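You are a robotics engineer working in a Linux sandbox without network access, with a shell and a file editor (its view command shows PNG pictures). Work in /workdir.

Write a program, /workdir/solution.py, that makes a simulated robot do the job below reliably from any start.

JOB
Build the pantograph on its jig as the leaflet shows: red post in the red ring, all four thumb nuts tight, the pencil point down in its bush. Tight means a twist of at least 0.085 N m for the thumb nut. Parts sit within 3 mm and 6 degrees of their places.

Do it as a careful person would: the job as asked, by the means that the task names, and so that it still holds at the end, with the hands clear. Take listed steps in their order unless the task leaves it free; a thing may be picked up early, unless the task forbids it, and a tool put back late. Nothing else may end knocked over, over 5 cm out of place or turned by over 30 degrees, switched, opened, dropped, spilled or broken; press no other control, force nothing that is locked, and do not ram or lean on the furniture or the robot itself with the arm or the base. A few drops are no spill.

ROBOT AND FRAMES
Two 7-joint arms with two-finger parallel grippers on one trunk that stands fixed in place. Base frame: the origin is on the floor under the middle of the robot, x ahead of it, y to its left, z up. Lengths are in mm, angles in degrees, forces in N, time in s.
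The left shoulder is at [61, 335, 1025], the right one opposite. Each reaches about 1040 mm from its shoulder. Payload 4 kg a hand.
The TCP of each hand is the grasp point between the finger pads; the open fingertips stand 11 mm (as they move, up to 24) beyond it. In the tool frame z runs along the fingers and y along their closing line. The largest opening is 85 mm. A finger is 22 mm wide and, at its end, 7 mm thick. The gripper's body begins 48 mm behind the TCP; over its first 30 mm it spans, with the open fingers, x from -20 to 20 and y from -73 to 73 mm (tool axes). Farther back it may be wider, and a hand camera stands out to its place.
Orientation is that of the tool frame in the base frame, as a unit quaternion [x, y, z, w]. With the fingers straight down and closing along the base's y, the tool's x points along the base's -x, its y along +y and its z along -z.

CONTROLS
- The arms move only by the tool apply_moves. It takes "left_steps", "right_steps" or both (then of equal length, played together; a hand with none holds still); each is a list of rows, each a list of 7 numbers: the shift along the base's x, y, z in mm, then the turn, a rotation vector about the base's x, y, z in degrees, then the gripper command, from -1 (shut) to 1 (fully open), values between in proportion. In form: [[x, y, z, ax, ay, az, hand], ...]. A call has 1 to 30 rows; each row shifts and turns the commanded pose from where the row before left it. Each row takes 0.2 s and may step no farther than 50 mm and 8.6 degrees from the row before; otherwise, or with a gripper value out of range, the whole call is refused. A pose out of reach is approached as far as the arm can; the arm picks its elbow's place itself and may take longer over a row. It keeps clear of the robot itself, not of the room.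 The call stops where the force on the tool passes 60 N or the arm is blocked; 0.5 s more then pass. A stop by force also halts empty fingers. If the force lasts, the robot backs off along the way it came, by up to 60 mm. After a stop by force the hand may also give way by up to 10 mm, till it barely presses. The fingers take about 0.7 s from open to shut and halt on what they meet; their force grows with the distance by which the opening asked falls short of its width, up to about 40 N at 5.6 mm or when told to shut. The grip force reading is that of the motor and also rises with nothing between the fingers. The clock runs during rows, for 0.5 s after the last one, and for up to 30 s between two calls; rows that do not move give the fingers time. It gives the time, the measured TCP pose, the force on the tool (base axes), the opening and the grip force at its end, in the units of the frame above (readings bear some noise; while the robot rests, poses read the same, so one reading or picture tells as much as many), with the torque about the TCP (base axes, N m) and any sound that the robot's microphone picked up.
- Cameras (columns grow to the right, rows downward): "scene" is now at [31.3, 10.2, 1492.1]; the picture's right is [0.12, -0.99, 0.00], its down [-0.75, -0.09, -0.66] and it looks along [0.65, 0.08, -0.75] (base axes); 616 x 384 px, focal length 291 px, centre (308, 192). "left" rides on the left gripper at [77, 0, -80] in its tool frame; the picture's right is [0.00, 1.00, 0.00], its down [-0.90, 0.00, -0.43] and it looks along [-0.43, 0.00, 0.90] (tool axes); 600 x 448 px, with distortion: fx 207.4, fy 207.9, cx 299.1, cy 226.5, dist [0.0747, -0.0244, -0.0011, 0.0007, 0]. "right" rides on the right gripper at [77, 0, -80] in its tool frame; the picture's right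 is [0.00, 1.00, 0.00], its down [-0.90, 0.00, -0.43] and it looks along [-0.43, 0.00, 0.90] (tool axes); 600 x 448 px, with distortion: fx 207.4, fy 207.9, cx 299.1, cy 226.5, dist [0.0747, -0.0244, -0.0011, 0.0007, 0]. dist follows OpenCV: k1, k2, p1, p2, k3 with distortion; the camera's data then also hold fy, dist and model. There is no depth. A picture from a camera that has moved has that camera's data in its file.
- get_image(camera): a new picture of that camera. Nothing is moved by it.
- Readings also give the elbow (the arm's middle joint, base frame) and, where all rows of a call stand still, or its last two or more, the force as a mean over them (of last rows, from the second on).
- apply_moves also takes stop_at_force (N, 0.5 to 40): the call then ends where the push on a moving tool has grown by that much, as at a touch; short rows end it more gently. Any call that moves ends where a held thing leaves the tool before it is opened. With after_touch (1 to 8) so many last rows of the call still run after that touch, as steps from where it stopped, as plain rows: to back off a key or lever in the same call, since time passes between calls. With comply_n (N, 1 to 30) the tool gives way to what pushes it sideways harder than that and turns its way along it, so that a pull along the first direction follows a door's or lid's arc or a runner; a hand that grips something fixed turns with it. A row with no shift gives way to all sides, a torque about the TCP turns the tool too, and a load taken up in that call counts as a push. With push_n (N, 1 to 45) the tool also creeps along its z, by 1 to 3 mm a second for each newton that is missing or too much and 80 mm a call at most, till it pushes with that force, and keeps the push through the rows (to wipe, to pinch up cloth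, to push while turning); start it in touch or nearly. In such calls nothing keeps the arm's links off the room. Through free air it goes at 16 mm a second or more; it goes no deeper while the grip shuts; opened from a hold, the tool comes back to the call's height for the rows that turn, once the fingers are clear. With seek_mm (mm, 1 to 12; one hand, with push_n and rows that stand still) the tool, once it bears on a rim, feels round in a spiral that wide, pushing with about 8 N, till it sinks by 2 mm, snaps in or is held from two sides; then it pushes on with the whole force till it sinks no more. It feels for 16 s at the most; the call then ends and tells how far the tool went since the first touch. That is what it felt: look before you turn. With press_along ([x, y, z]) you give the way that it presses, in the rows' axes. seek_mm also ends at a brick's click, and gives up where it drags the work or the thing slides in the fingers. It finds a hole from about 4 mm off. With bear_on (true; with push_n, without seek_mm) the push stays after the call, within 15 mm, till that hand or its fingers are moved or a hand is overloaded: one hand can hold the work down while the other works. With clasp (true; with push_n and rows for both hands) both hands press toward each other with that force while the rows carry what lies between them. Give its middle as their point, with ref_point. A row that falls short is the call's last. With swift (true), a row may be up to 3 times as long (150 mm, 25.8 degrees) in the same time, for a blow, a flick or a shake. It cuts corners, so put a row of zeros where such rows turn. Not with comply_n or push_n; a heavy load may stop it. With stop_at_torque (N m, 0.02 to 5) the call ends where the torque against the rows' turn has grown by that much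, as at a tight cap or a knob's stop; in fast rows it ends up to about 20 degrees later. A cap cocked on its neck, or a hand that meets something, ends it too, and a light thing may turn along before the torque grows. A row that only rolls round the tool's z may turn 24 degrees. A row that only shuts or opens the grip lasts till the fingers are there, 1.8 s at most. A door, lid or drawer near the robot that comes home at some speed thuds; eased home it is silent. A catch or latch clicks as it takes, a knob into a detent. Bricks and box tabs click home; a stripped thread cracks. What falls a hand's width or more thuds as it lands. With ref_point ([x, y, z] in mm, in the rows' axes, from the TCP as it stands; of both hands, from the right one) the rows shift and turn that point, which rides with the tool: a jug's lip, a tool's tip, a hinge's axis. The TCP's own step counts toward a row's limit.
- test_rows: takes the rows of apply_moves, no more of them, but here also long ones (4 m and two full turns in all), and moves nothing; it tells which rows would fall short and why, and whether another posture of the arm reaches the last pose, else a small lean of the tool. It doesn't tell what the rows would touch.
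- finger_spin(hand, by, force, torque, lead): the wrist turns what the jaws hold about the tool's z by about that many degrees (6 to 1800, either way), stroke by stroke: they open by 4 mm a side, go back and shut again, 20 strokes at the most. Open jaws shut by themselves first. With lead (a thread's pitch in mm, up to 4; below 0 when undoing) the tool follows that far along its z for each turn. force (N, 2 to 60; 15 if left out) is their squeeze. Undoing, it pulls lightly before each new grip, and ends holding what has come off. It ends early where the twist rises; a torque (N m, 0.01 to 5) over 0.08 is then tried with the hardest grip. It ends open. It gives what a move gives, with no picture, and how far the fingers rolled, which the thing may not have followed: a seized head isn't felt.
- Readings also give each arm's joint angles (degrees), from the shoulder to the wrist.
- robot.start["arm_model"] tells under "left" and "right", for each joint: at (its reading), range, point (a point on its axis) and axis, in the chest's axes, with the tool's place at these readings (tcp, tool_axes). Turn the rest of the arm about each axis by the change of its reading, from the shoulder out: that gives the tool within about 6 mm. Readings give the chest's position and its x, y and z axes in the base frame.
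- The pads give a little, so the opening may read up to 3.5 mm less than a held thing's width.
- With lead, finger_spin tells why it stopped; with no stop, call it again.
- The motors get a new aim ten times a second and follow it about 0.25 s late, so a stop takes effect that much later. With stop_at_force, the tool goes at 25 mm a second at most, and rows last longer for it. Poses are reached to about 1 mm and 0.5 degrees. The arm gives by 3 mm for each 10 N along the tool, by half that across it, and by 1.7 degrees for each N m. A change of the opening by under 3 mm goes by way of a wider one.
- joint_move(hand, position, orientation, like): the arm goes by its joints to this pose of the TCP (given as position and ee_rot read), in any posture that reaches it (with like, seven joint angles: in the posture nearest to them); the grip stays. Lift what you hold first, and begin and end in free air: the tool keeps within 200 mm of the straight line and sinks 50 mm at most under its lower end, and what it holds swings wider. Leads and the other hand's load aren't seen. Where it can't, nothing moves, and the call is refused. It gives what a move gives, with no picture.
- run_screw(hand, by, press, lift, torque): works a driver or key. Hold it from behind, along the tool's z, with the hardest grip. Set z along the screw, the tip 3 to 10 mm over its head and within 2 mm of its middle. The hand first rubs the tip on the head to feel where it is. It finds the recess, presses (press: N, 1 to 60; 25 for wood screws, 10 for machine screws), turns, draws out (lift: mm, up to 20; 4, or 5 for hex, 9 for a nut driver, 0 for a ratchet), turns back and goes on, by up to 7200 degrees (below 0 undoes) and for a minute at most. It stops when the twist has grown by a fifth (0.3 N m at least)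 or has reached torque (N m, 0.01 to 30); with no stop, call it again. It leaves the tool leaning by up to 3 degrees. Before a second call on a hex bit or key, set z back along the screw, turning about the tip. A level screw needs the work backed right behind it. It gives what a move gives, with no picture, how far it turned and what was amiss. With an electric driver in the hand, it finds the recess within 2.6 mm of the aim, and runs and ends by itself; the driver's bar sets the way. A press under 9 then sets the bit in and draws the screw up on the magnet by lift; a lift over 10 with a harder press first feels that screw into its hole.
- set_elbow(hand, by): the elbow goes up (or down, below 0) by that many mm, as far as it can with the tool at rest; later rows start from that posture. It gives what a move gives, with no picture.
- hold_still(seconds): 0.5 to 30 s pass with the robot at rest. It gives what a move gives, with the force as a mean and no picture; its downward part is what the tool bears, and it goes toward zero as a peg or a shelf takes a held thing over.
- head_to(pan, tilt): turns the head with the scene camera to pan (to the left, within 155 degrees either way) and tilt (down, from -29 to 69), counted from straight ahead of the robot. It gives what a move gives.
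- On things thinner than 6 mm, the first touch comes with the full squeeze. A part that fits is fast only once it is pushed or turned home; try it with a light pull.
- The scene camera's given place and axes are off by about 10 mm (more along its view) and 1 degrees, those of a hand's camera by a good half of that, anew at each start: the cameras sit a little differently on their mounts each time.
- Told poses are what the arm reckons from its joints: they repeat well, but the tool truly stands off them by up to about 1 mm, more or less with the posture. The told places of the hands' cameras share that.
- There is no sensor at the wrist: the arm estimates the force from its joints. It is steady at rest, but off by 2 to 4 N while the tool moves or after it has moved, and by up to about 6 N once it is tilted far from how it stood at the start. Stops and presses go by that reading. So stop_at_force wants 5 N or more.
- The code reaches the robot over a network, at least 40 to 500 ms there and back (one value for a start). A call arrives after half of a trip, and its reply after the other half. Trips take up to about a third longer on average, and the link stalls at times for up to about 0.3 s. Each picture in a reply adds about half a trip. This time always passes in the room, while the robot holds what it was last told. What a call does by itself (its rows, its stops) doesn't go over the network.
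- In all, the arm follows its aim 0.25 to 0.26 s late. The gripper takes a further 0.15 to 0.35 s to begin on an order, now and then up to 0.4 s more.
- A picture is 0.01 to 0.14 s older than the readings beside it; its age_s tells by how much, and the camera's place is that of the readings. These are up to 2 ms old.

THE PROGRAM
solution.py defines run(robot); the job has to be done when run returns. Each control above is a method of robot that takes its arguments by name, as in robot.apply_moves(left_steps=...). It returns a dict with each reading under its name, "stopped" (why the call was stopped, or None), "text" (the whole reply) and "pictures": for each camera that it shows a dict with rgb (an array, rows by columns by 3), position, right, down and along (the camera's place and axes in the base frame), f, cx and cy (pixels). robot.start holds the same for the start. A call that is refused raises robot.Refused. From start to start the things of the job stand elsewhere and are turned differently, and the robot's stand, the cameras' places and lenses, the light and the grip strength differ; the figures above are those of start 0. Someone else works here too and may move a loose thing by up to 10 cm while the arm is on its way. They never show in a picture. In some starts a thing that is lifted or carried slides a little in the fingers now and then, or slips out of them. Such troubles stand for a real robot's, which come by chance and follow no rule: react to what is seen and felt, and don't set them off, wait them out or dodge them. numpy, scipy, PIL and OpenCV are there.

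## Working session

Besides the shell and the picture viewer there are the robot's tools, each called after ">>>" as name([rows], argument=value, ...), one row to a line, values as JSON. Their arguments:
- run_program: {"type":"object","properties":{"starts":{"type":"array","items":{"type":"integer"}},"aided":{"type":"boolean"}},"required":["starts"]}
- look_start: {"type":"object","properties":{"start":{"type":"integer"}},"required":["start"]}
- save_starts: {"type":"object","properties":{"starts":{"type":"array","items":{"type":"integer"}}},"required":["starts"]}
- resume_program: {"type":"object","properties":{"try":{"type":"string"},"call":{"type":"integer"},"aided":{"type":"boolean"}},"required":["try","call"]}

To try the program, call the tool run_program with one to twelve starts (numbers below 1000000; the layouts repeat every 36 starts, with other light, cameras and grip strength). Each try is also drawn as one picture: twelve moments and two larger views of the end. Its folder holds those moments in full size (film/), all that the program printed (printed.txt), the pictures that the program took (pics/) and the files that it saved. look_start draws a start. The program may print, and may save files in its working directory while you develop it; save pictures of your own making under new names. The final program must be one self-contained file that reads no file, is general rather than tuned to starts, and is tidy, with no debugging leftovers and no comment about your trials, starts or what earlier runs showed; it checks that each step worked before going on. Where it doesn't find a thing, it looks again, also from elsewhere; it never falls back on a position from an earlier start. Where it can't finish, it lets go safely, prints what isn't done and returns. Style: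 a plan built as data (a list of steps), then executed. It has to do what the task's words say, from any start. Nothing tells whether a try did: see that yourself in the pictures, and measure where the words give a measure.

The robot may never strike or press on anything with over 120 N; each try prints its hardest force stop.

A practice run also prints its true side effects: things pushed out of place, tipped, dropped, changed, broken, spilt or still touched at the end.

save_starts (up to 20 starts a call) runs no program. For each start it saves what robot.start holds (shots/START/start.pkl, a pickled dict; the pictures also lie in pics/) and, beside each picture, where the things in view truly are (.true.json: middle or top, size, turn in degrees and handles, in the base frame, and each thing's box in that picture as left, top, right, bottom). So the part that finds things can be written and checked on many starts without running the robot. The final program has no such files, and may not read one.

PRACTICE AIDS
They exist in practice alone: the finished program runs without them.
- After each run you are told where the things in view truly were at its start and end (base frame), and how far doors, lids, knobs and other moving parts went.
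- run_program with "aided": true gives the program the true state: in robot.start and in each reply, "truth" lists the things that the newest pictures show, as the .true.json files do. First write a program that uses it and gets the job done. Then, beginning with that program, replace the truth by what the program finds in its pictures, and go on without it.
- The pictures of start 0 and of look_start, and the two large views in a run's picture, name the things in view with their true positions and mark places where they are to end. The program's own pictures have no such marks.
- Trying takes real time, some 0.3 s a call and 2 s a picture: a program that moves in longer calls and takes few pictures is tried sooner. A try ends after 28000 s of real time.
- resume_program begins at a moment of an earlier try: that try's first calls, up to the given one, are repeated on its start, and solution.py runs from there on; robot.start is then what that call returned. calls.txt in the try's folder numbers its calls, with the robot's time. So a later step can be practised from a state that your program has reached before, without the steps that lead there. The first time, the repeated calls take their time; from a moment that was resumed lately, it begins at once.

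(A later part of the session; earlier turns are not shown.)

```bash
cd /workdir && cat src/a_head.py src/b_arm.py
```

```text
"""Build the pantograph on its jig.

Both hand cameras are calibrated on the jig. Every part is then found in pictures, gripped in a way that
clears the bench and that the arm can also reach at the part's place, set in by feel, and checked.
Lengths are in mm and angles in degrees; poses are 4x4 matrices in the frame of the jig, whose
origin is the middle of the red ring, with x toward the far pocket and z up.
"""
from collections import Counter, namedtuple
from contextlib import suppress
from functools import cached_property, lru_cache, partial
import itertools
from itertools import product

import cv2
import numpy as np
from scipy import ndimage
from scipy.spatial.transform import Rotation
from scipy.stats import qmc

X, Y, Z = np.eye(3)
DOWN = np.diag([-1.0, 1.0, -1.0])


class Trouble(Exception):
    """An attempt went wrong; its task may look again and retry."""


class NoWay(Trouble):
    """The hand cannot get to a pose from where it is."""


class NoRoom(Trouble):
    """A part cannot be gripped where it lies."""


class Slipped(Trouble):
    """What the fingers held did not go along with them."""


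# ---------------------------------------------------------------- geometry

def unit(v):
    return v / (np.linalg.norm(v, axis=-1, keepdims=True) + 1e-12)


def turn(vector):
    """Rotation matrix of a rotation vector in degrees."""
    return Rotation.from_rotvec(np.asarray(vector, float), degrees=True).as_matrix()


def turn_of(matrix):
    return Rotation.from_matrix(matrix).as_rotvec(degrees=True)


def frame(position=(0, 0, 0), rotation=np.eye(3)):
    position, rotation = np.asarray(position, float), np.asarray(rotation)
    pose = np.zeros(np.broadcast_shapes(position.shape[:-1], rotation.shape[:-2]) + (4, 4))
    pose[..., :3, :3], pose[..., :3, 3], pose[..., 3, 3] = rotation, position, 1
    return pose


def inverse(pose):
    return np.linalg.inv(pose)


def carry(pose, points):
    """Points given in the frame of a pose (or of many poses), in the outer frame."""
    points = np.asarray(points, float)
    if points.ndim == 1:
        return pose[..., :3, :3] @ points + pose[..., :3, 3]
    return points @ np.swapaxes(pose[..., :3, :3], -1, -2) + pose[..., None, :3, 3]


def shifted(pose, by):
    return frame(by) @ pose


def spun(pose, about, vector):
    """A pose turned about a fixed point."""
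    return frame(about, turn(vector)) @ frame(-np.asarray(about)) @ pose


def wrap(angle, period=360):
    return (angle + period / 2) % period - period / 2


def heading(vector):
    return np.degrees(np.arctan2(vector[..., 1], vector[..., 0]))


def angle_between(a, b):
    return np.degrees(np.arccos(np.clip((unit(a) * unit(b)).sum(-1), -1, 1)))


def pointing(toward=0, lean=0, roll=0):
    """Fingers down, tipped by `lean` toward a heading; at a roll of 180 the camera is on the upper side."""
    return turn(Z * toward) @ turn(-Y * lean) @ DOWN @ turn(Z * roll)


def swing_twist(rotation):
    """Split a tool orientation into a tilt from straight down and a turn about the vertical."""
    swing = unit(np.cross(-Z, rotation[:, 2])) * angle_between(-Z, rotation[:, 2])
    return swing, heading((turn(-swing) @ rotation @ DOWN)[:, 0])


# ---------------------------------------------------------------- arms

UPPER_ARM, FOREARM, WRIST_TO_TCP = 420.8, 314.4, 309.5
WIDEST, EMPTY = 85.0, 3.0
TURN_STEP = 8.4


def tip_reach(gap):
    """How far the fingertips stand beyond the TCP at an opening."""
    return np.interp(gap, [0, 14, 21, 30, 40, 50, 68, 85], [23.9, 24.2, 24.1, 23.4, 22.3, 20.8, 16.9, 11.3])


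def between(start, goal, step, long_way=False):
    """Poses from one to another, in steps that a row can take."""
    (swing0, twist0), (swing1, twist1) = swing_twist(start[:3, :3]), swing_twist(goal[:3, :3])
    shift, swing, twist = goal[:3, 3] - start[:3, 3], swing1 - swing0, wrap(twist1 - twist0)
    twist -= np.copysign(360, twist) * long_way
    least = max(np.linalg.norm(shift) / step, (abs(twist) + np.linalg.norm(swing)) / TURN_STEP / 1.5, 1)
    for steps in itertools.count(int(np.ceil(least))):
        shares = np.arange(steps + 1)[:, None] / steps
        turns = turn(swing0 + shares * swing) @ turn(Z * (twist0 + shares * twist)) @ DOWN
        if np.linalg.norm(turn_of(turns[1:] @ turns[:-1].transpose(0, 2, 1)), axis=1).max() <= TURN_STEP:
            return frame(start[:3, 3] + shares * shift, turns)


def through(poses, step=45):
    """Small steps from the first pose through the others."""
    return [pose for last, goal in zip(poses, poses[1:]) for pose in between(last, goal, step)[1:]]


class Link:
    """The robot together with its newest readings."""

    def __init__(self, robot):
        self.robot, self.reading = robot, robot.start

    def call(self, control, **arguments):
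        try:
            reply = getattr(self.robot, control)(**arguments)
        except self.robot.Refused as refusal:
            raise Trouble(f"{control} was refused: {refusal}") from refusal
        if "left_position" in reply:
            self.reading = reply
        return reply


class Arm:
    """One arm: its commanded pose (aim), its opening (gap), its camera and what it can reach.

    Its poses are given in the frame `origin`, which becomes the jig's frame as this arm measures it.
    """

    def __init__(self, link, name):
        self.link, self.name = link, name
        self.side = 1 if name == "left" else -1
        start = link.robot.start
        self.shoulder = np.add(start["chest position"], [*start["arm_model"][name]["point"][0][:2], 0])
        self.origin, self.camera_error, self.white = np.eye(4), np.eye(4), np.ones(3)
        self.aim, self.gap = self.pose, WIDEST

    def move_origin(self, pose):
        self.origin = self.origin @ pose
        self.aim, self.shoulder = inverse(pose) @ self.aim, carry(inverse(pose), self.shoulder)

    def read(self, what):
        return np.array(self.link.reading[f"{self.name}_{what}"])

    @property
    def pose(self):
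        return inverse(self.origin) @ frame(self.read("position"), Rotation.from_quat(self.read("ee_rot")).as_matrix())

    @property
    def width(self):
        return float(self.read("gripper_width"))

    def posture(self, poses):
        """Shoulder-to-wrist distance, wrist bend, wrist roll and forearm roll, with the elbow up."""
        along = poses[..., :3, 2]
        to_wrist = poses[..., :3, 3] - WRIST_TO_TCP * along - self.shoulder
        stretch = np.linalg.norm(to_wrist, axis=-1)
        line = unit(to_wrist)
        up = unit(Z - line * line[..., 2:])
        ahead = (stretch ** 2 + UPPER_ARM ** 2 - FOREARM ** 2) / (2 * stretch)
        above = np.sqrt(np.maximum(UPPER_ARM ** 2 - ahead ** 2, 0))
        forearm = to_wrist - ahead[..., None] * line - above[..., None] * up
        hinge = np.cross(along, forearm)
        roll = np.arctan2((hinge * poses[..., :3, 0]).sum(-1), (hinge * poses[..., :3, 1]).sum(-1))
        return (stretch, angle_between(forearm, along), self.side * np.degrees(roll),
                angle_between(hinge, np.cross(line, up)))

    def strain(self, poses):
        """Zero for easy poses, one at the limit of reach or of a wrist joint."""
        stretch, bend, roll, forearm_roll = self.posture(poses)
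        return np.max([(stretch - 690) / 36, (430 - stretch) / 80, (bend - 95) / 15, (25 - bend) / 15,
                       (abs(roll) - 140) / 25, (forearm_roll - 60) / 35, 0 * roll], axis=0)

    def sweep(self, goals, step=45):
        """Small steps from the aim through some poses, turning each time the way that the wrist's range allows."""
        path, roll = [self.aim], self.read("joint angles")[6]
        for goal in goals:
            way = between(path[-1], goal, step)
            rolls = np.r_[roll, self.posture(way)[2]]
            if abs(np.unwrap(rolls, period=360)[-1]) > 180:
                way = between(path[-1], goal, step, long_way=True)
            path, roll = [*path, *way[1:]], rolls[-1]
        return path

    def raise_elbow(self):
        """The elbow sinks aside as the arm works; bring it back over the line from shoulder to wrist."""
        for _ in range(4):
            across = unit(np.cross(Z, carry(self.pose, -WRIST_TO_TCP * Z) - self.shoulder))
            if abs(across @ (carry(inverse(self.origin), self.read("elbow")) - self.shoulder)) < 60:
                break
            self.link.call("set_elbow", hand=self.name, by=100)

    def rows(self, path, gap=None):
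        """One row for each pose of a path; the aim follows the rows as they are rounded."""
        self.gap = self.gap if gap is None else gap
        rows, aim = [], self.origin @ self.aim
        for pose in path:
            pose = self.origin @ pose
            row = np.round([*(pose[:3, 3] - aim[:3, 3]), *turn_of(pose[:3, :3] @ aim[:3, :3].T)], 1)
            aim = frame(aim[:3, 3] + row[:3], turn(row[3:]) @ aim[:3, :3])
            rows.append([*row.tolist(), round(2 * self.gap / WIDEST - 1, 3)])
        self.aim = inverse(self.origin) @ aim
        return rows

    def play(self, rows, **options):
        """Play rows; tell whether they were stopped."""
        for first in range(0, len(rows), 30):
            reply = self.link.call("apply_moves", **{f"{self.name}_steps": rows[first:first + 30]}, **options)
            if "out of reach" in reply["text"]:
                self.aim = self.pose
                raise Trouble(f"the {self.name} hand came to the end of its reach")
            if reply["stopped"]:
                return True
        return False

    def glide(self, rows):
        """Play rows that should meet nothing."""
        if self.play(rows):
            self.aim, why = self.pose, self.link.reading["stopped"]
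            raise (Slipped if "left the tool" in why else Trouble)(why)

    def move(self, pose, gap=None, step=45, rest=0):
        self.glide(self.rows(through([self.aim, pose], step) + [pose] * rest, gap))

    def grip(self, gap):
        self.move(self.aim, gap=gap)
        return self.width

    def feel(self, shift, force=6, step=2):
        """Go along a line until something is touched; tell whether that happened."""
        start, way = self.aim, unit(np.asarray(shift, float))
        touched = self.play(self.rows(through([start, shifted(start, shift)], step)), stop_at_force=force)
        if touched:
            self.aim = shifted(start, way * (way @ (self.pose[:3, 3] - start[:3, 3])))
        return touched

    def seek(self, radius, force=9):
        """Press down and feel round for the hole."""
        self.play(self.rows([self.aim] * 2), push_n=force, seek_mm=radius, press_along=[0, 0, -1])
        self.aim = self.pose

    def look(self):
        """Take a picture at rest. Rest is also the time to correct the aim, which drifts with every stop."""
        drift = inverse(self.aim) @ self.pose
        self.aim = self.aim @ frame(drift[:3, 3] / 2, turn(turn_of(drift[:3, :3]) / 2))
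        return View(self, self.link.call("get_image", camera=self.name)["pictures"][self.name])
```

```bash
cd /workdir && cat src/c_shape.py src/d_view.py src/e_room.py
```

```text
# ---------------------------------------------------------------- shapes

class Solid:
    """A convex body between a lower and an upper outline: its face planes and points along its edges."""

    def __init__(self, low, high, spacing=3):
        next_low, next_high = np.roll(low, -1, axis=0), np.roll(high, -1, axis=0)
        sides = unit(np.cross(next_low + next_high - low - high, high - low))
        up = np.tile(Z, (len(low), 1))
        self.normals = np.vstack([sides, -Z, Z])
        self.offsets = np.r_[(sides * low).sum(1), -low[0, 2], high[0, 2]]
        starts = np.vstack([low, high, low])
        spans = np.vstack([next_low, next_high, high]) - starts
        counts = np.ceil(np.linalg.norm(spans, axis=1) / spacing).astype(int)
        edge = np.repeat(np.arange(len(starts)), counts)
        shares = np.concatenate([(np.arange(count) + 0.5) / count for count in counts])
        self.corners = np.vstack([low, high])
        self.points, self.tangents = starts[edge] + shares[:, None] * spans[edge], unit(spans)[edge]
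        self.faces = np.stack([np.vstack([sides] * 3), np.vstack([-up, up, np.roll(sides, 1, axis=0)])], 1)[edge]

    def entry(self, eye, rays):
        """After how many times its length each ray from an eye enters the body; infinite where it misses."""
        speed = rays @ self.normals.T
        reach = (self.offsets - self.normals @ eye) / np.where(speed == 0, 1e-9, speed)
        first = np.where(speed < 0, reach, 0).max(-1)
        return np.where(first < np.where(speed >= 0, reach, np.inf).min(-1), first, np.inf)


def level(outline, z):
    return np.c_[outline, np.full(len(outline), float(z))]


def rectangle(x, y):
    return np.array([[x[0], y[0]], [x[1], y[0]], [x[1], y[1]], [x[0], y[1]]], float)


def circle(count):
    angles = np.arange(count) * 2 * np.pi / count
    return np.c_[np.cos(angles), np.sin(angles)]


def box(x, y, z, spacing=3):
    return Solid(level(rectangle(x, y), z[0]), level(rectangle(x, y), z[1]), spacing)


def cone(radii, z, at=(0, 0), sides=16, spacing=3):
    return Solid(*(level(circle(sides) * radius + at, height) for radius, height in zip(radii, z)), spacing)


def slab(length):
    """A bar with rounded corners."""
    arcs = circle(16)[np.arange(4)[:, None] * 4 + np.arange(5) - 16] * 7
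    middles = np.array([[1, 1], [-1, 1], [-1, -1], [1, -1]]) * [length / 2 - 7, 3]
    outline = (arcs + middles[:, None]).reshape(-1, 2)
    return Solid(level(outline, 0), level(outline, BAR_THICKNESS), 5)


class Shape:
    """A body made of solids; `tone` names the picture channel in which it is bright."""

    def __init__(self, *solids, tone=None):
        self.solids, self.tone = solids, tone
        self.points, self.tangents, self.faces, self.corners = (
            np.concatenate([getattr(solid, name) for solid in solids])
            for name in ("points", "tangents", "faces", "corners"))
        self.cloud = np.vstack([self.points, self.corners])
        self.middle = (self.corners.min(0) + self.corners.max(0)) / 2
        self.top = np.r_[self.middle[:2], self.corners[:, 2].max()]
        self.radius = np.linalg.norm(self.corners - self.middle, axis=1).max()

    def distance(self, points):
        """About how far each point is outside the body."""
        return np.min([(points @ solid.normals.T - solid.offsets).max(-1) for solid in self.solids], axis=0)

    def entry(self, eye, points):
        return np.min([solid.entry(eye, points - eye) for solid in self.solids], axis=0)

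    @cached_property
    def probes(self):
        """Points scattered inside the body, and points scattered closely round it."""
        points = qmc.Halton(3, scramble=False).random(6000) * (np.ptp(self.corners, axis=0) + 16)
        points += self.corners.min(0) - 8
        distance = self.distance(points)
        return points[distance < -1.2][:60], points[(distance > 3.5) & (distance < 8)][:300]

    @cached_property
    def heart(self):
        """The middle of the body's bulk."""
        return np.median(self.probes[0], axis=0)

    def contours(self, eye):
        """The outline seen from an eye: tone, points, tangents and outward directions."""
        facing = np.einsum("nfk,nk->nf", self.faces, eye - self.points) > 0
        rim = facing[:, 0] != facing[:, 1]
        points, tangents = self.points[rim], self.tangents[rim]
        outward = unit(np.cross(tangents, points - eye))
        outward *= np.sign((outward * self.faces[rim].sum(1)).sum(1))[:, None]
        free = np.isinf(self.entry(eye, points + outward))
        return [(self.tone, points[free], tangents[free], outward[free])]


class Bar(Shape):
    """A bar shows by the rim of its lit face; its sides are in shade."""

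    def __init__(self, length, *bush):
        super().__init__(slab(length), *bush, tone="wood")
        self.length = length

    def contours(self, eye):
        board = self.solids[0]
        rim = board.faces[:, 1, 2] * eye[2] > 0
        for bush in self.solids[1:]:
            rim &= np.isinf(bush.entry(eye, board.points - eye))
        return [(self.tone, board.points[rim], board.tangents[rim], board.faces[rim, 0])]


class Thing:
    """A shape at a pose, and how well pictures agreed with that."""

    def __init__(self, shape, pose=np.eye(4), score=1.0):
        self.shape, self.pose, self.score = shape, pose, score

    @property
    def heart(self):
        return carry(self.pose, self.shape.heart)

    @property
    def middle(self):
        return carry(self.pose, self.shape.middle)

    @property
    def cloud(self):
        return carry(self.pose, self.shape.cloud)

    def distance(self, points):
        return self.shape.distance(carry(inverse(self.pose), points))

    def heights(self, places):
        """How high its top is over level places."""
        eye, back = self.middle + 1e6 * Z, inverse(self.pose)
        return eye[2] * (1 - self.shape.entry(carry(back, eye), carry(back, level(places, 0))))

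    def hides(self, eye, points):
        """Which points it screens from an eye."""
        rays = unit(points - eye)
        hidden = np.linalg.norm(np.cross(rays, self.middle - eye), axis=1) < self.shape.radius
        if hidden.any():
            back = inverse(self.pose)
            hidden[hidden] = self.shape.entry(carry(back, eye), carry(back, (points - 3 * rays)[hidden])) < 1
        return hidden


class JigMarks:
    """What shows on the jig's top: its rim, the pockets and the red ring."""

    middle = np.array([85.0, 0, 0])

    def __init__(self):
        ring = level(circle(20), 0)
        self.lines = [("light", *self.square_rims([box(*JIG_TOP, (-1, 0), 18)])),
                      ("dark", *self.square_rims([box((x - POCKET, x + POCKET), (y - POCKET, y + POCKET), (-1, 0), 5)
                                                  for x, y in JOINTS.values()])),
                      ("red", np.vstack([ring * 14.45, ring * 11.45]), np.vstack([np.cross(Z, ring)] * 2),
                       np.vstack([ring, -ring]))]

    @staticmethod
    def square_rims(solids):
        shape = Shape(*solids)
        top = shape.points[:, 2] == 0
        return shape.points[top], shape.tangents[top], shape.faces[top, 0]

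    def contours(self, eye):
        return self.lines


@lru_cache(maxsize=None)
def hand_shape(gap):
    """The gripper at an opening, in the tool frame: fingers first, then body, camera and wrist."""
    def both(inner, outer):
        return (inner, outer), (-outer, -inner)

    tip, half = tip_reach(gap), gap / 2
    pads = [box((-11, 11), y, (tip - 38, tip)) for y in both(half, half + 7.5)]
    backs = [box((-8, 8), y, (tip - 38, tip - 4), 4) for y in both(half + 7, half + 13)]
    knuckles = [Solid(level(rectangle((-20, 20), root), -70), level(rectangle((-16, 16), end), tip - 38), 10)
                for root, end in zip(both(10, 66 + gap / 10), both(half + 2, half + 31))]
    return Shape(*pads, *backs, *knuckles,
                 box((-20, 20), (-30, 30), (-70, -47), 15), box((-20, 20), (-72, 72), (-98, -70), 15),
                 cone((46, 38), (-330, -88), sides=10, spacing=40), box((-58, -36), (-20, 20), (-126, -80), 15),
                 Solid(level(rectangle((65, 104), (-24, 24)), -120), level(rectangle((70, 96), (-24, 24)), -78), 15),
                 box((0, 94), (-46, 46), (-190, -135), 25))


# ---------------------------------------------------------------- the kit and its bench

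TABLE = -18.0
JIG_TOP = (-24, 193.6), (-130, 130)
JOINTS = {"ring": (0, 0), "left": (84.8, 53), "right": (84.8, -53), "far": (169.6, 0)}
PIVOT, BUSH = (0, 106), (0, -106)
POCKET = 7.42
BAR_THICKNESS = 6.0

JIG_MARKS = JigMarks()
POST_BODY = box((-7, 7), (-7, 7), (5, 23)), cone((3.5, 3.5), (23, 35)), cone((2.75, 2.75), (35, 45.5))
BLACK_POST = Shape(*POST_BODY, cone((3, 5), (0, 5)), tone="post")
RED_POST = Shape(*POST_BODY, cone((0.5, 4), (0, 5)), tone="post")
SHORT_BAR, LONG_BAR = Bar(120), Bar(220)
BUSH_BAR = Bar(220, cone((7, 7), (6, 20), at=(100, 0)))
NUT = Shape(cone((10.5, 10.5), (2, 10.5), sides=24), cone((10.5, 7), (10.5, 12), sides=24), cone((7, 7), (0, 2)),
            tone="yellow")
PENCIL = Shape(cone((3.9, 3.9), (14, 85), sides=12), cone((0.5, 3.9), (0, 14), sides=12), tone="yellow")
BOARD = Shape(box((-120, 120), (-45, 45), (0, 20), 8), tone="brown")
REST = Shape(*(box((x - 5, x + 5), (-88, 88), (0, 14), 6) for x in (-40, 40)),
             *(box((-35, 35), (y - 5, y + 5), (0, 8), 6) for y in (-83, 83)), tone="brown")

JIG = Thing(Shape(box(*JIG_TOP, (TABLE, 0), 6)))
JIG_FITTINGS = [Thing(Shape(cone((11, 11), (0, 3)), cone((8, 8), (3, 10)), cone((3.5, 3.5), (10, 23.5))),
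                      frame([*PIVOT, 0])),
                Thing(Shape(cone((7, 7), (0, 16))), frame([29, -87, 0]))]
TABLE_TOP = np.array([[-67, -365], [79, -509], [621, 33], [79, 574], [-67, 432]])
DESK = Thing(Shape(Solid(level(TABLE_TOP, TABLE - 30), level(TABLE_TOP, TABLE), 1e3)))
LEAFLET = Thing(Shape(Solid(level(rectangle((220, 420), (-177, 247)), TABLE),
                            level(rectangle((400, 420), (-177, 247)), 250), 10)))
WALLS = [Thing(Shape(box((0, 900), (-2e3, 2e3), (-700, 2e3), 1e4)), frame([621, 33, 0], turn(Z * yaw)))
         for yaw in (45, -45)]


# ---------------------------------------------------------------- pictures

LIGHT, DARK, UNGREEN = (0.4, 0.5, 0.1), (-0.3, -0.5, -0.2), (0.5, -1.2, 0.5)
TONES = {"light": [LIGHT], "dark": [DARK], "red": [(1, -1, 0)], "wood": [(1, -0.2, -0.7), (0.6, 0, 0)],
         "yellow": [(0.4, 0.7, -1.1), (0.25, 0.25, 0), (-0.25, -0.25, 0)], "brown": [(1.2, -1.3, 0)],
         "post": [DARK, UNGREEN, (0.2, 0.2, 0.2)]}
COLOURS = ["post", "red", "yellow", "wood", "brown"]
BLOOM = 0.3  # pixels by which blur may swell or shrink an outline

Fit = namedtuple("Fit", "pose score count camera_error")


class View:
    """A picture of a hand camera."""

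    def __init__(self, arm, picture):
        self.arm, self.picture, self.gap = arm, picture, arm.width
        self.rgb = np.ascontiguousarray(picture["rgb"])
        axes = Rotation.from_matrix(np.transpose([picture[name] for name in ("right", "down", "along")]))
        self.told = frame(picture["position"], axes.as_matrix())
        self.mount = inverse(arm.origin @ arm.pose) @ self.told

    @property
    def pose(self):
        return inverse(self.arm.origin) @ self.told @ self.arm.camera_error

    def project(self, points, camera=None):
        """Pixels of points; those that the lens cannot show land far outside."""
        camera, lens = self.pose if camera is None else camera, self.picture
        x, y, depth = np.moveaxis((points - camera[:3, 3]) @ camera[:3, :3], -1, 0)
        x, y = x / np.maximum(depth, 1), y / np.maximum(depth, 1)
        k1, k2, p1, p2, k3 = lens["dist"]
        r2 = x * x + y * y
        scale = 1 + r2 * (k1 + r2 * (k2 + r2 * k3))
        pixels = np.stack([lens["cx"] - 0.5 + lens["f"] * (x * scale + 2 * p1 * x * y + p2 * (r2 + 2 * x * x)),
                           lens["cy"] - 0.5 + lens["fy"] * (y * scale + 2 * p2 * x * y + p1 * (r2 + 2 * y * y))], -1)
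        return np.where(((depth < 1) | (r2 > 3.2))[..., None], -1e3, pixels)

    @cached_property
    def unhidden(self):
        """Where the picture is not covered by the hand itself."""
        mask = np.zeros(self.rgb.shape[:2], np.uint8)
        mask[4:-4, 4:-4] = 1
        for solid in hand_shape(round(self.gap)).solids[:8]:
            pixels = self.project(np.vstack([solid.corners, solid.points]), self.mount @ self.arm.camera_error)
            if (pixels[:, 0] > -999).any():
                cv2.fillConvexPoly(mask, cv2.convexHull(pixels[pixels[:, 0] > -999].round().astype(np.int32)), 0)
        return cv2.erode(mask, np.ones((5, 5), np.uint8))

    def shows(self, pixels):
        return sample(self.unhidden, pixels, cv2.INTER_NEAREST) > 0

    @cached_property
    def backdrop(self):
        """Where the picture would show the bare table, and where the jig's bare top, with nothing lying about."""
        lens, (height, width) = self.picture, self.rgb.shape[:2]
        pixels = np.stack(np.meshgrid(np.arange(1.0, width, 2), np.arange(1.0, height, 2)), -1).reshape(-1, 1, 2)
        matrix = np.array([[lens["f"], 0, lens["cx"]], [0, lens["fy"], lens["cy"]], [0, 0, 1]])
        rays = level(cv2.undistortPoints(pixels, matrix, np.array(lens["dist"]))[:, 0], 1) @ self.pose[:3, :3].T
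        eye, rays[:, 2] = self.pose[:3, 3], np.minimum(rays[:, 2], -0.01)
        on_table, on_jig = (eye + rays * ((z - eye[2]) / rays[:, 2:]) for z in (TABLE, 0))
        table = (DESK.distance(on_table - 5 * Z) < 0) & ~JIG.hides(eye, on_table) & ~LEAFLET.hides(eye, on_table)
        jig = JIG.distance(on_jig - 5 * Z) < 0
        for joint in JOINTS.values():
            jig &= np.linalg.norm(on_jig[:, :2] - joint, axis=1) > 15
        for fitting in JIG_FITTINGS:
            jig &= ~fitting.hides(eye, on_jig - 4 * Z)
        return [cv2.resize(cv2.erode(mask.reshape(height // 2, -1).astype(np.uint8), None), (width, height))
                for mask in (table, jig)]

    @cached_property
    def colours(self):
        """How much each pixel looks like each of COLOURS, from 0 to 1."""
        def shades(rgb):
            red, green, blue = np.moveaxis(np.log(rgb / self.arm.white + 10), -1, 0)
            return red - green, green - blue, green

        table, jig = self.backdrop
        redder, yellower, light = shades(cv2.GaussianBlur(self.rgb.astype(np.float32), (0, 0), 0.8))
        grey = ramp(abs(redder), 0.11, 0.06) * ramp(abs(yellower), 0.16, 0.08) * table
        dark = ramp(shades(cv2.medianBlur(self.rgb, 51))[2] - light, 0.2, 0.45) * ramp(redder, 0.14, 0.07)
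        red = ramp(redder - yellower / 2, 0.25, 0.4)
        yellow = ramp(yellower, 0.36, 0.5)
        wood = ramp(yellower - redder, 0.02, 0.08) * ramp(redder, -0.09, -0.05) * ramp(yellower, 0.05, 0.12)
        post = np.max([grey, dark, red], axis=0) * np.maximum(table | jig, 0.3)
        return (np.dstack([post, red, yellow, wood * (1 - yellow), ramp(redder, 0.02, 0.08)]) * 255).astype(np.uint8)

    def colours_at(self, points):
        """Colours where points show, and the weight that this view has for them."""
        pixels = self.project(points)
        weight = self.shows(pixels) * ramp(np.linalg.norm(points - self.pose[:3, 3], axis=-1), 480, 250)
        return sample(self.colours, pixels) / 255, weight

    def edges(self, tone, pixels, normals, reach):
        """How far along each normal one of the tones falls most steeply, and by how much it falls there."""
        steps = np.arange(-reach - 2, reach + 2.1, 0.25)
        line = pixels[:, None] + normals[:, None] * steps[:, None]
        beside = normals[:, None, ::-1] * [1, -1]
        profile = sum(sample(self.rgb, line + beside * k) / 3 for k in (-1, 0, 1)) / self.arm.white
        fall, steps = ((profile[:, :-8] - profile[:, 8:]) @ np.transpose(TONES[tone])).max(-1), steps[4:-4]
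        best = np.argmax(fall * (1 - 0.4 * (steps / (reach + 1)) ** 2), axis=1)
        peak = fall[np.arange(len(fall)), best]
        weights = np.maximum(fall - peak[:, None] / 2, 0) * (abs(steps - steps[best, None]) < 1.3)
        return (weights * steps).sum(1) / (weights.sum(1) + 1e-9), peak

    def from_above(self, low, high, z, pixel=1.0):
        """The picture laid flat on a level plane, which of it is valid, and each pixel's place."""
        places = np.stack(np.meshgrid(*(np.arange(a, b, pixel) for a, b in zip(low, high)), [z], indexing="ij"), -1)
        pixels = self.project(places[:, :, 0])
        return sample(self.rgb, pixels) / self.arm.white, self.shows(pixels), places[:, :, 0]


def ramp(value, none, full):
    return np.clip((value - none) / (full - none), 0, 1)


def sample(image, pixels, method=cv2.INTER_LINEAR):
    """The image's values at a list or a grid of pixels."""
    found = cv2.remap(image, pixels.reshape(-1, *pixels.shape[-2:]).astype(np.float32), None, method)
    return found.reshape(pixels.shape[:-1] + image.shape[2:])


def nudge(vector):
    return frame(vector[:3], turn(vector[3:]))


def fit(model, pose, views, slack, reaches=(6, 4, 3, 2, 1.5), screens=(), axes=np.eye(3), camera_slack=1e-4):
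    """Move a model till its contours lie on the pictures' edges.

    `slack` is how far it may be from `pose`, along and about `axes`; `camera_slack` is the same for the camera on
    its mount. The score is the share of the contour in view that lies on an edge.
    """
    stiffness = np.r_[slack, np.broadcast_to(camera_slack, 6), BLOOM] ** -2.0
    hinge = frame(carry(pose, model.middle), axes)
    cameras, change = [view.pose for view in views], np.zeros(13)
    for reach in reaches:
        moved = hinge @ nudge(change[:6]) @ inverse(hinge) @ pose
        rows = np.vstack([np.zeros((0, 16))] + [
            matches for view, camera in zip(views, cameras)
            for matches in match(model, moved, view, camera @ nudge(change[6:12]), reach, screens, axes)])
        slopes, misses, trust = rows[:, :13], rows[:, 13] - change[12], ramp(rows[:, 14], 6, 18) * rows[:, 15]
        spread, step = np.hypot(0.7, np.linalg.norm(slopes[:, :3], axis=1) / 2), np.zeros(13)
        for share in (0.6, 0.45, 0.35):
            scale = spread * reach * share
            weighted = slopes.T * trust / (scale ** 2 + (misses - slopes @ step) ** 2) / 4
            step = np.linalg.solve(weighted @ slopes + np.diag(stiffness), weighted @ misses - stiffness * change)
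        change += step
    count = rows[:, 15].sum()
    score = (trust * np.exp(-((misses - slopes @ step) / spread) ** 2)).sum() / max(count, 0.6 * len(rows), 25)
    return Fit(hinge @ nudge(change[:6]) @ inverse(hinge) @ pose, score, count, nudge(change[6:12]))


def match(model, pose, view, camera, reach, screens, axes):
    """For each contour point in view: how it answers to the unknowns of `fit`, its miss, its edge's strength,
    and whether it is clear of the screens."""
    eye, middle = camera[:3, 3], carry(pose, model.middle)
    for tone, points, tangents, outward in model.contours(carry(inverse(pose), eye)):
        if not len(points):
            continue
        points, tangents, outward = carry(pose, points), tangents @ pose[:3, :3].T, outward @ pose[:3, :3].T
        pixels = view.project(points + np.vstack([0 * X, X, Y, Z])[:, None] / 10, camera)
        seen = view.shows(pixels[0]) & (pixels[..., 0].min(0) > 0)
        if seen.any():
            clear = ~np.any([screen.hides(eye, points[seen]) for screen in screens] + [~seen[seen]], axis=0)
            points, motion = points[seen], (pixels[1:] - pixels[0])[:, seen] * 10
            normals = unit(np.einsum("knp,nk->np", motion, tangents[seen])[:, ::-1] * [1, -1])
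            normals *= np.sign(np.einsum("knp,nk,np->n", motion, outward[seen], normals))[:, None]
            pull = np.einsum("knp,np->nk", motion, normals)
            yield np.column_stack([
                pull @ axes, np.radians(np.cross(points - middle, pull)) @ axes,
                -pull @ camera[:3, :3], -np.radians(np.cross(points - eye, pull)) @ camera[:3, :3],
                np.ones(len(pull)), *view.edges(tone, pixels[0, seen], normals, reach), clear])


def blobs(mask, places, areas):
    """Middle, heading and length of the patches of a mask whose area in square mm is in a range."""
    labels, found = ndimage.label(mask)[0], []
    pixel_area = (places[1, 1] - places[0, 0])[:2].prod()
    for number, window in enumerate(ndimage.find_objects(labels), 1):
        points = places[window][labels[window] == number]
        if areas[0] <= len(points) * pixel_area <= areas[1]:
            spread, directions = np.linalg.eigh(np.cov(points[:, :2].T))
            found.append((points.mean(0), heading(directions[:, 1]), np.sqrt(12 * spread[1])))
    return found


# ---------------------------------------------------------------- room for the hand

@lru_cache(maxsize=None)
def hand_points(gap):
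    """Points on the fingers, and points on the rest of the hand."""
    solids = hand_shape(gap).solids
    fingers, body = Shape(*solids[:4]), Shape(*solids[4:])
    grid = np.mgrid[-60:105:13, -78:79:13, -150:0:13].reshape(3, -1).T
    distance = body.distance(grid)
    return fingers.cloud[fingers.cloud[:, 2] > -3], np.vstack([body.cloud, grid[(distance > -6) & (distance < 0)]])


class Terrain:
    """The heights of the room and of some things in it, as seen from above."""

    LOW, SIZE, UNIT = np.array([-200, -650]), np.array([650, 1350]), 0.1

    def __init__(self, things, ground=None):
        self.heights = np.full(self.SIZE, -7000, np.int16) if ground is None else ground.heights.copy()
        self.widened = {0: self.heights}
        for thing in things:
            cells = self.cells(thing.cloud)
            (x0, y0), (x1, y1) = cells.min(0), cells.max(0) + 1
            for x in range(x0, x1, 32):
                strip = self.heights[x:min(x + 32, x1), y0:y1]
                places = np.indices(strip.shape).reshape(2, -1).T + [x, y0] + self.LOW
                strip[:] = np.maximum(strip, (thing.heights(places) / self.UNIT).round().reshape(strip.shape))

    def cells(self, points):
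        return (points[..., :2] - self.LOW + 0.5).astype(np.int32).clip(0, self.SIZE - 1)

    def headroom(self, points, *margins):
        """How far the lowest of the points is above the terrain, with all in it widened by each margin."""
        cells = self.cells(points) @ np.array([self.SIZE[1], 1], np.int32)
        for margin in set(margins) - set(self.widened):
            disc = np.hypot(*np.indices((2 * margin + 1,) * 2) - margin) < margin + 0.5
            self.widened[margin] = cv2.dilate(self.heights, disc.astype(np.uint8))
        return [(points[..., 2] - self.widened[margin].take(cells) * self.UNIT).min(-1) for margin in margins]

    def crowding(self, poses, gap):
        """A cost for each pose of the hand: zero with room all round, infinite where it would touch."""
        fingers, body = hand_points(gap)
        cost = np.full(len(poses), np.inf)
        for chunk in np.array_split(np.arange(len(poses)), len(poses) // 500 + 1):
            tight, snug, easy = self.headroom(carry(poses[chunk], fingers), 1, 3, 5)
            cost_so_far = (snug < 0.6) + 0.4 * (easy < 0.6) + ramp(tight, 2, 0.6) / 2
            chunk, cost_so_far = chunk[tight > 0.6], cost_so_far[tight > 0.6]
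            tight, snug, easy = self.headroom(carry(poses[chunk], body), 4, 8, 15)
            cost[chunk] = np.where(tight > 2, cost_so_far + 3 * (snug < 3) + (easy < 8), np.inf)
        return cost

    def shortfall(self, poses, points, margin):
        """How much higher each pose would have to be for points that ride with the hand to pass with a margin."""
        return 8 - self.headroom(carry(poses, points), margin)[0]


@lru_cache(maxsize=None)
def bare_room():
    return Terrain([DESK, JIG, LEAFLET, *JIG_FITTINGS, *WALLS])
```

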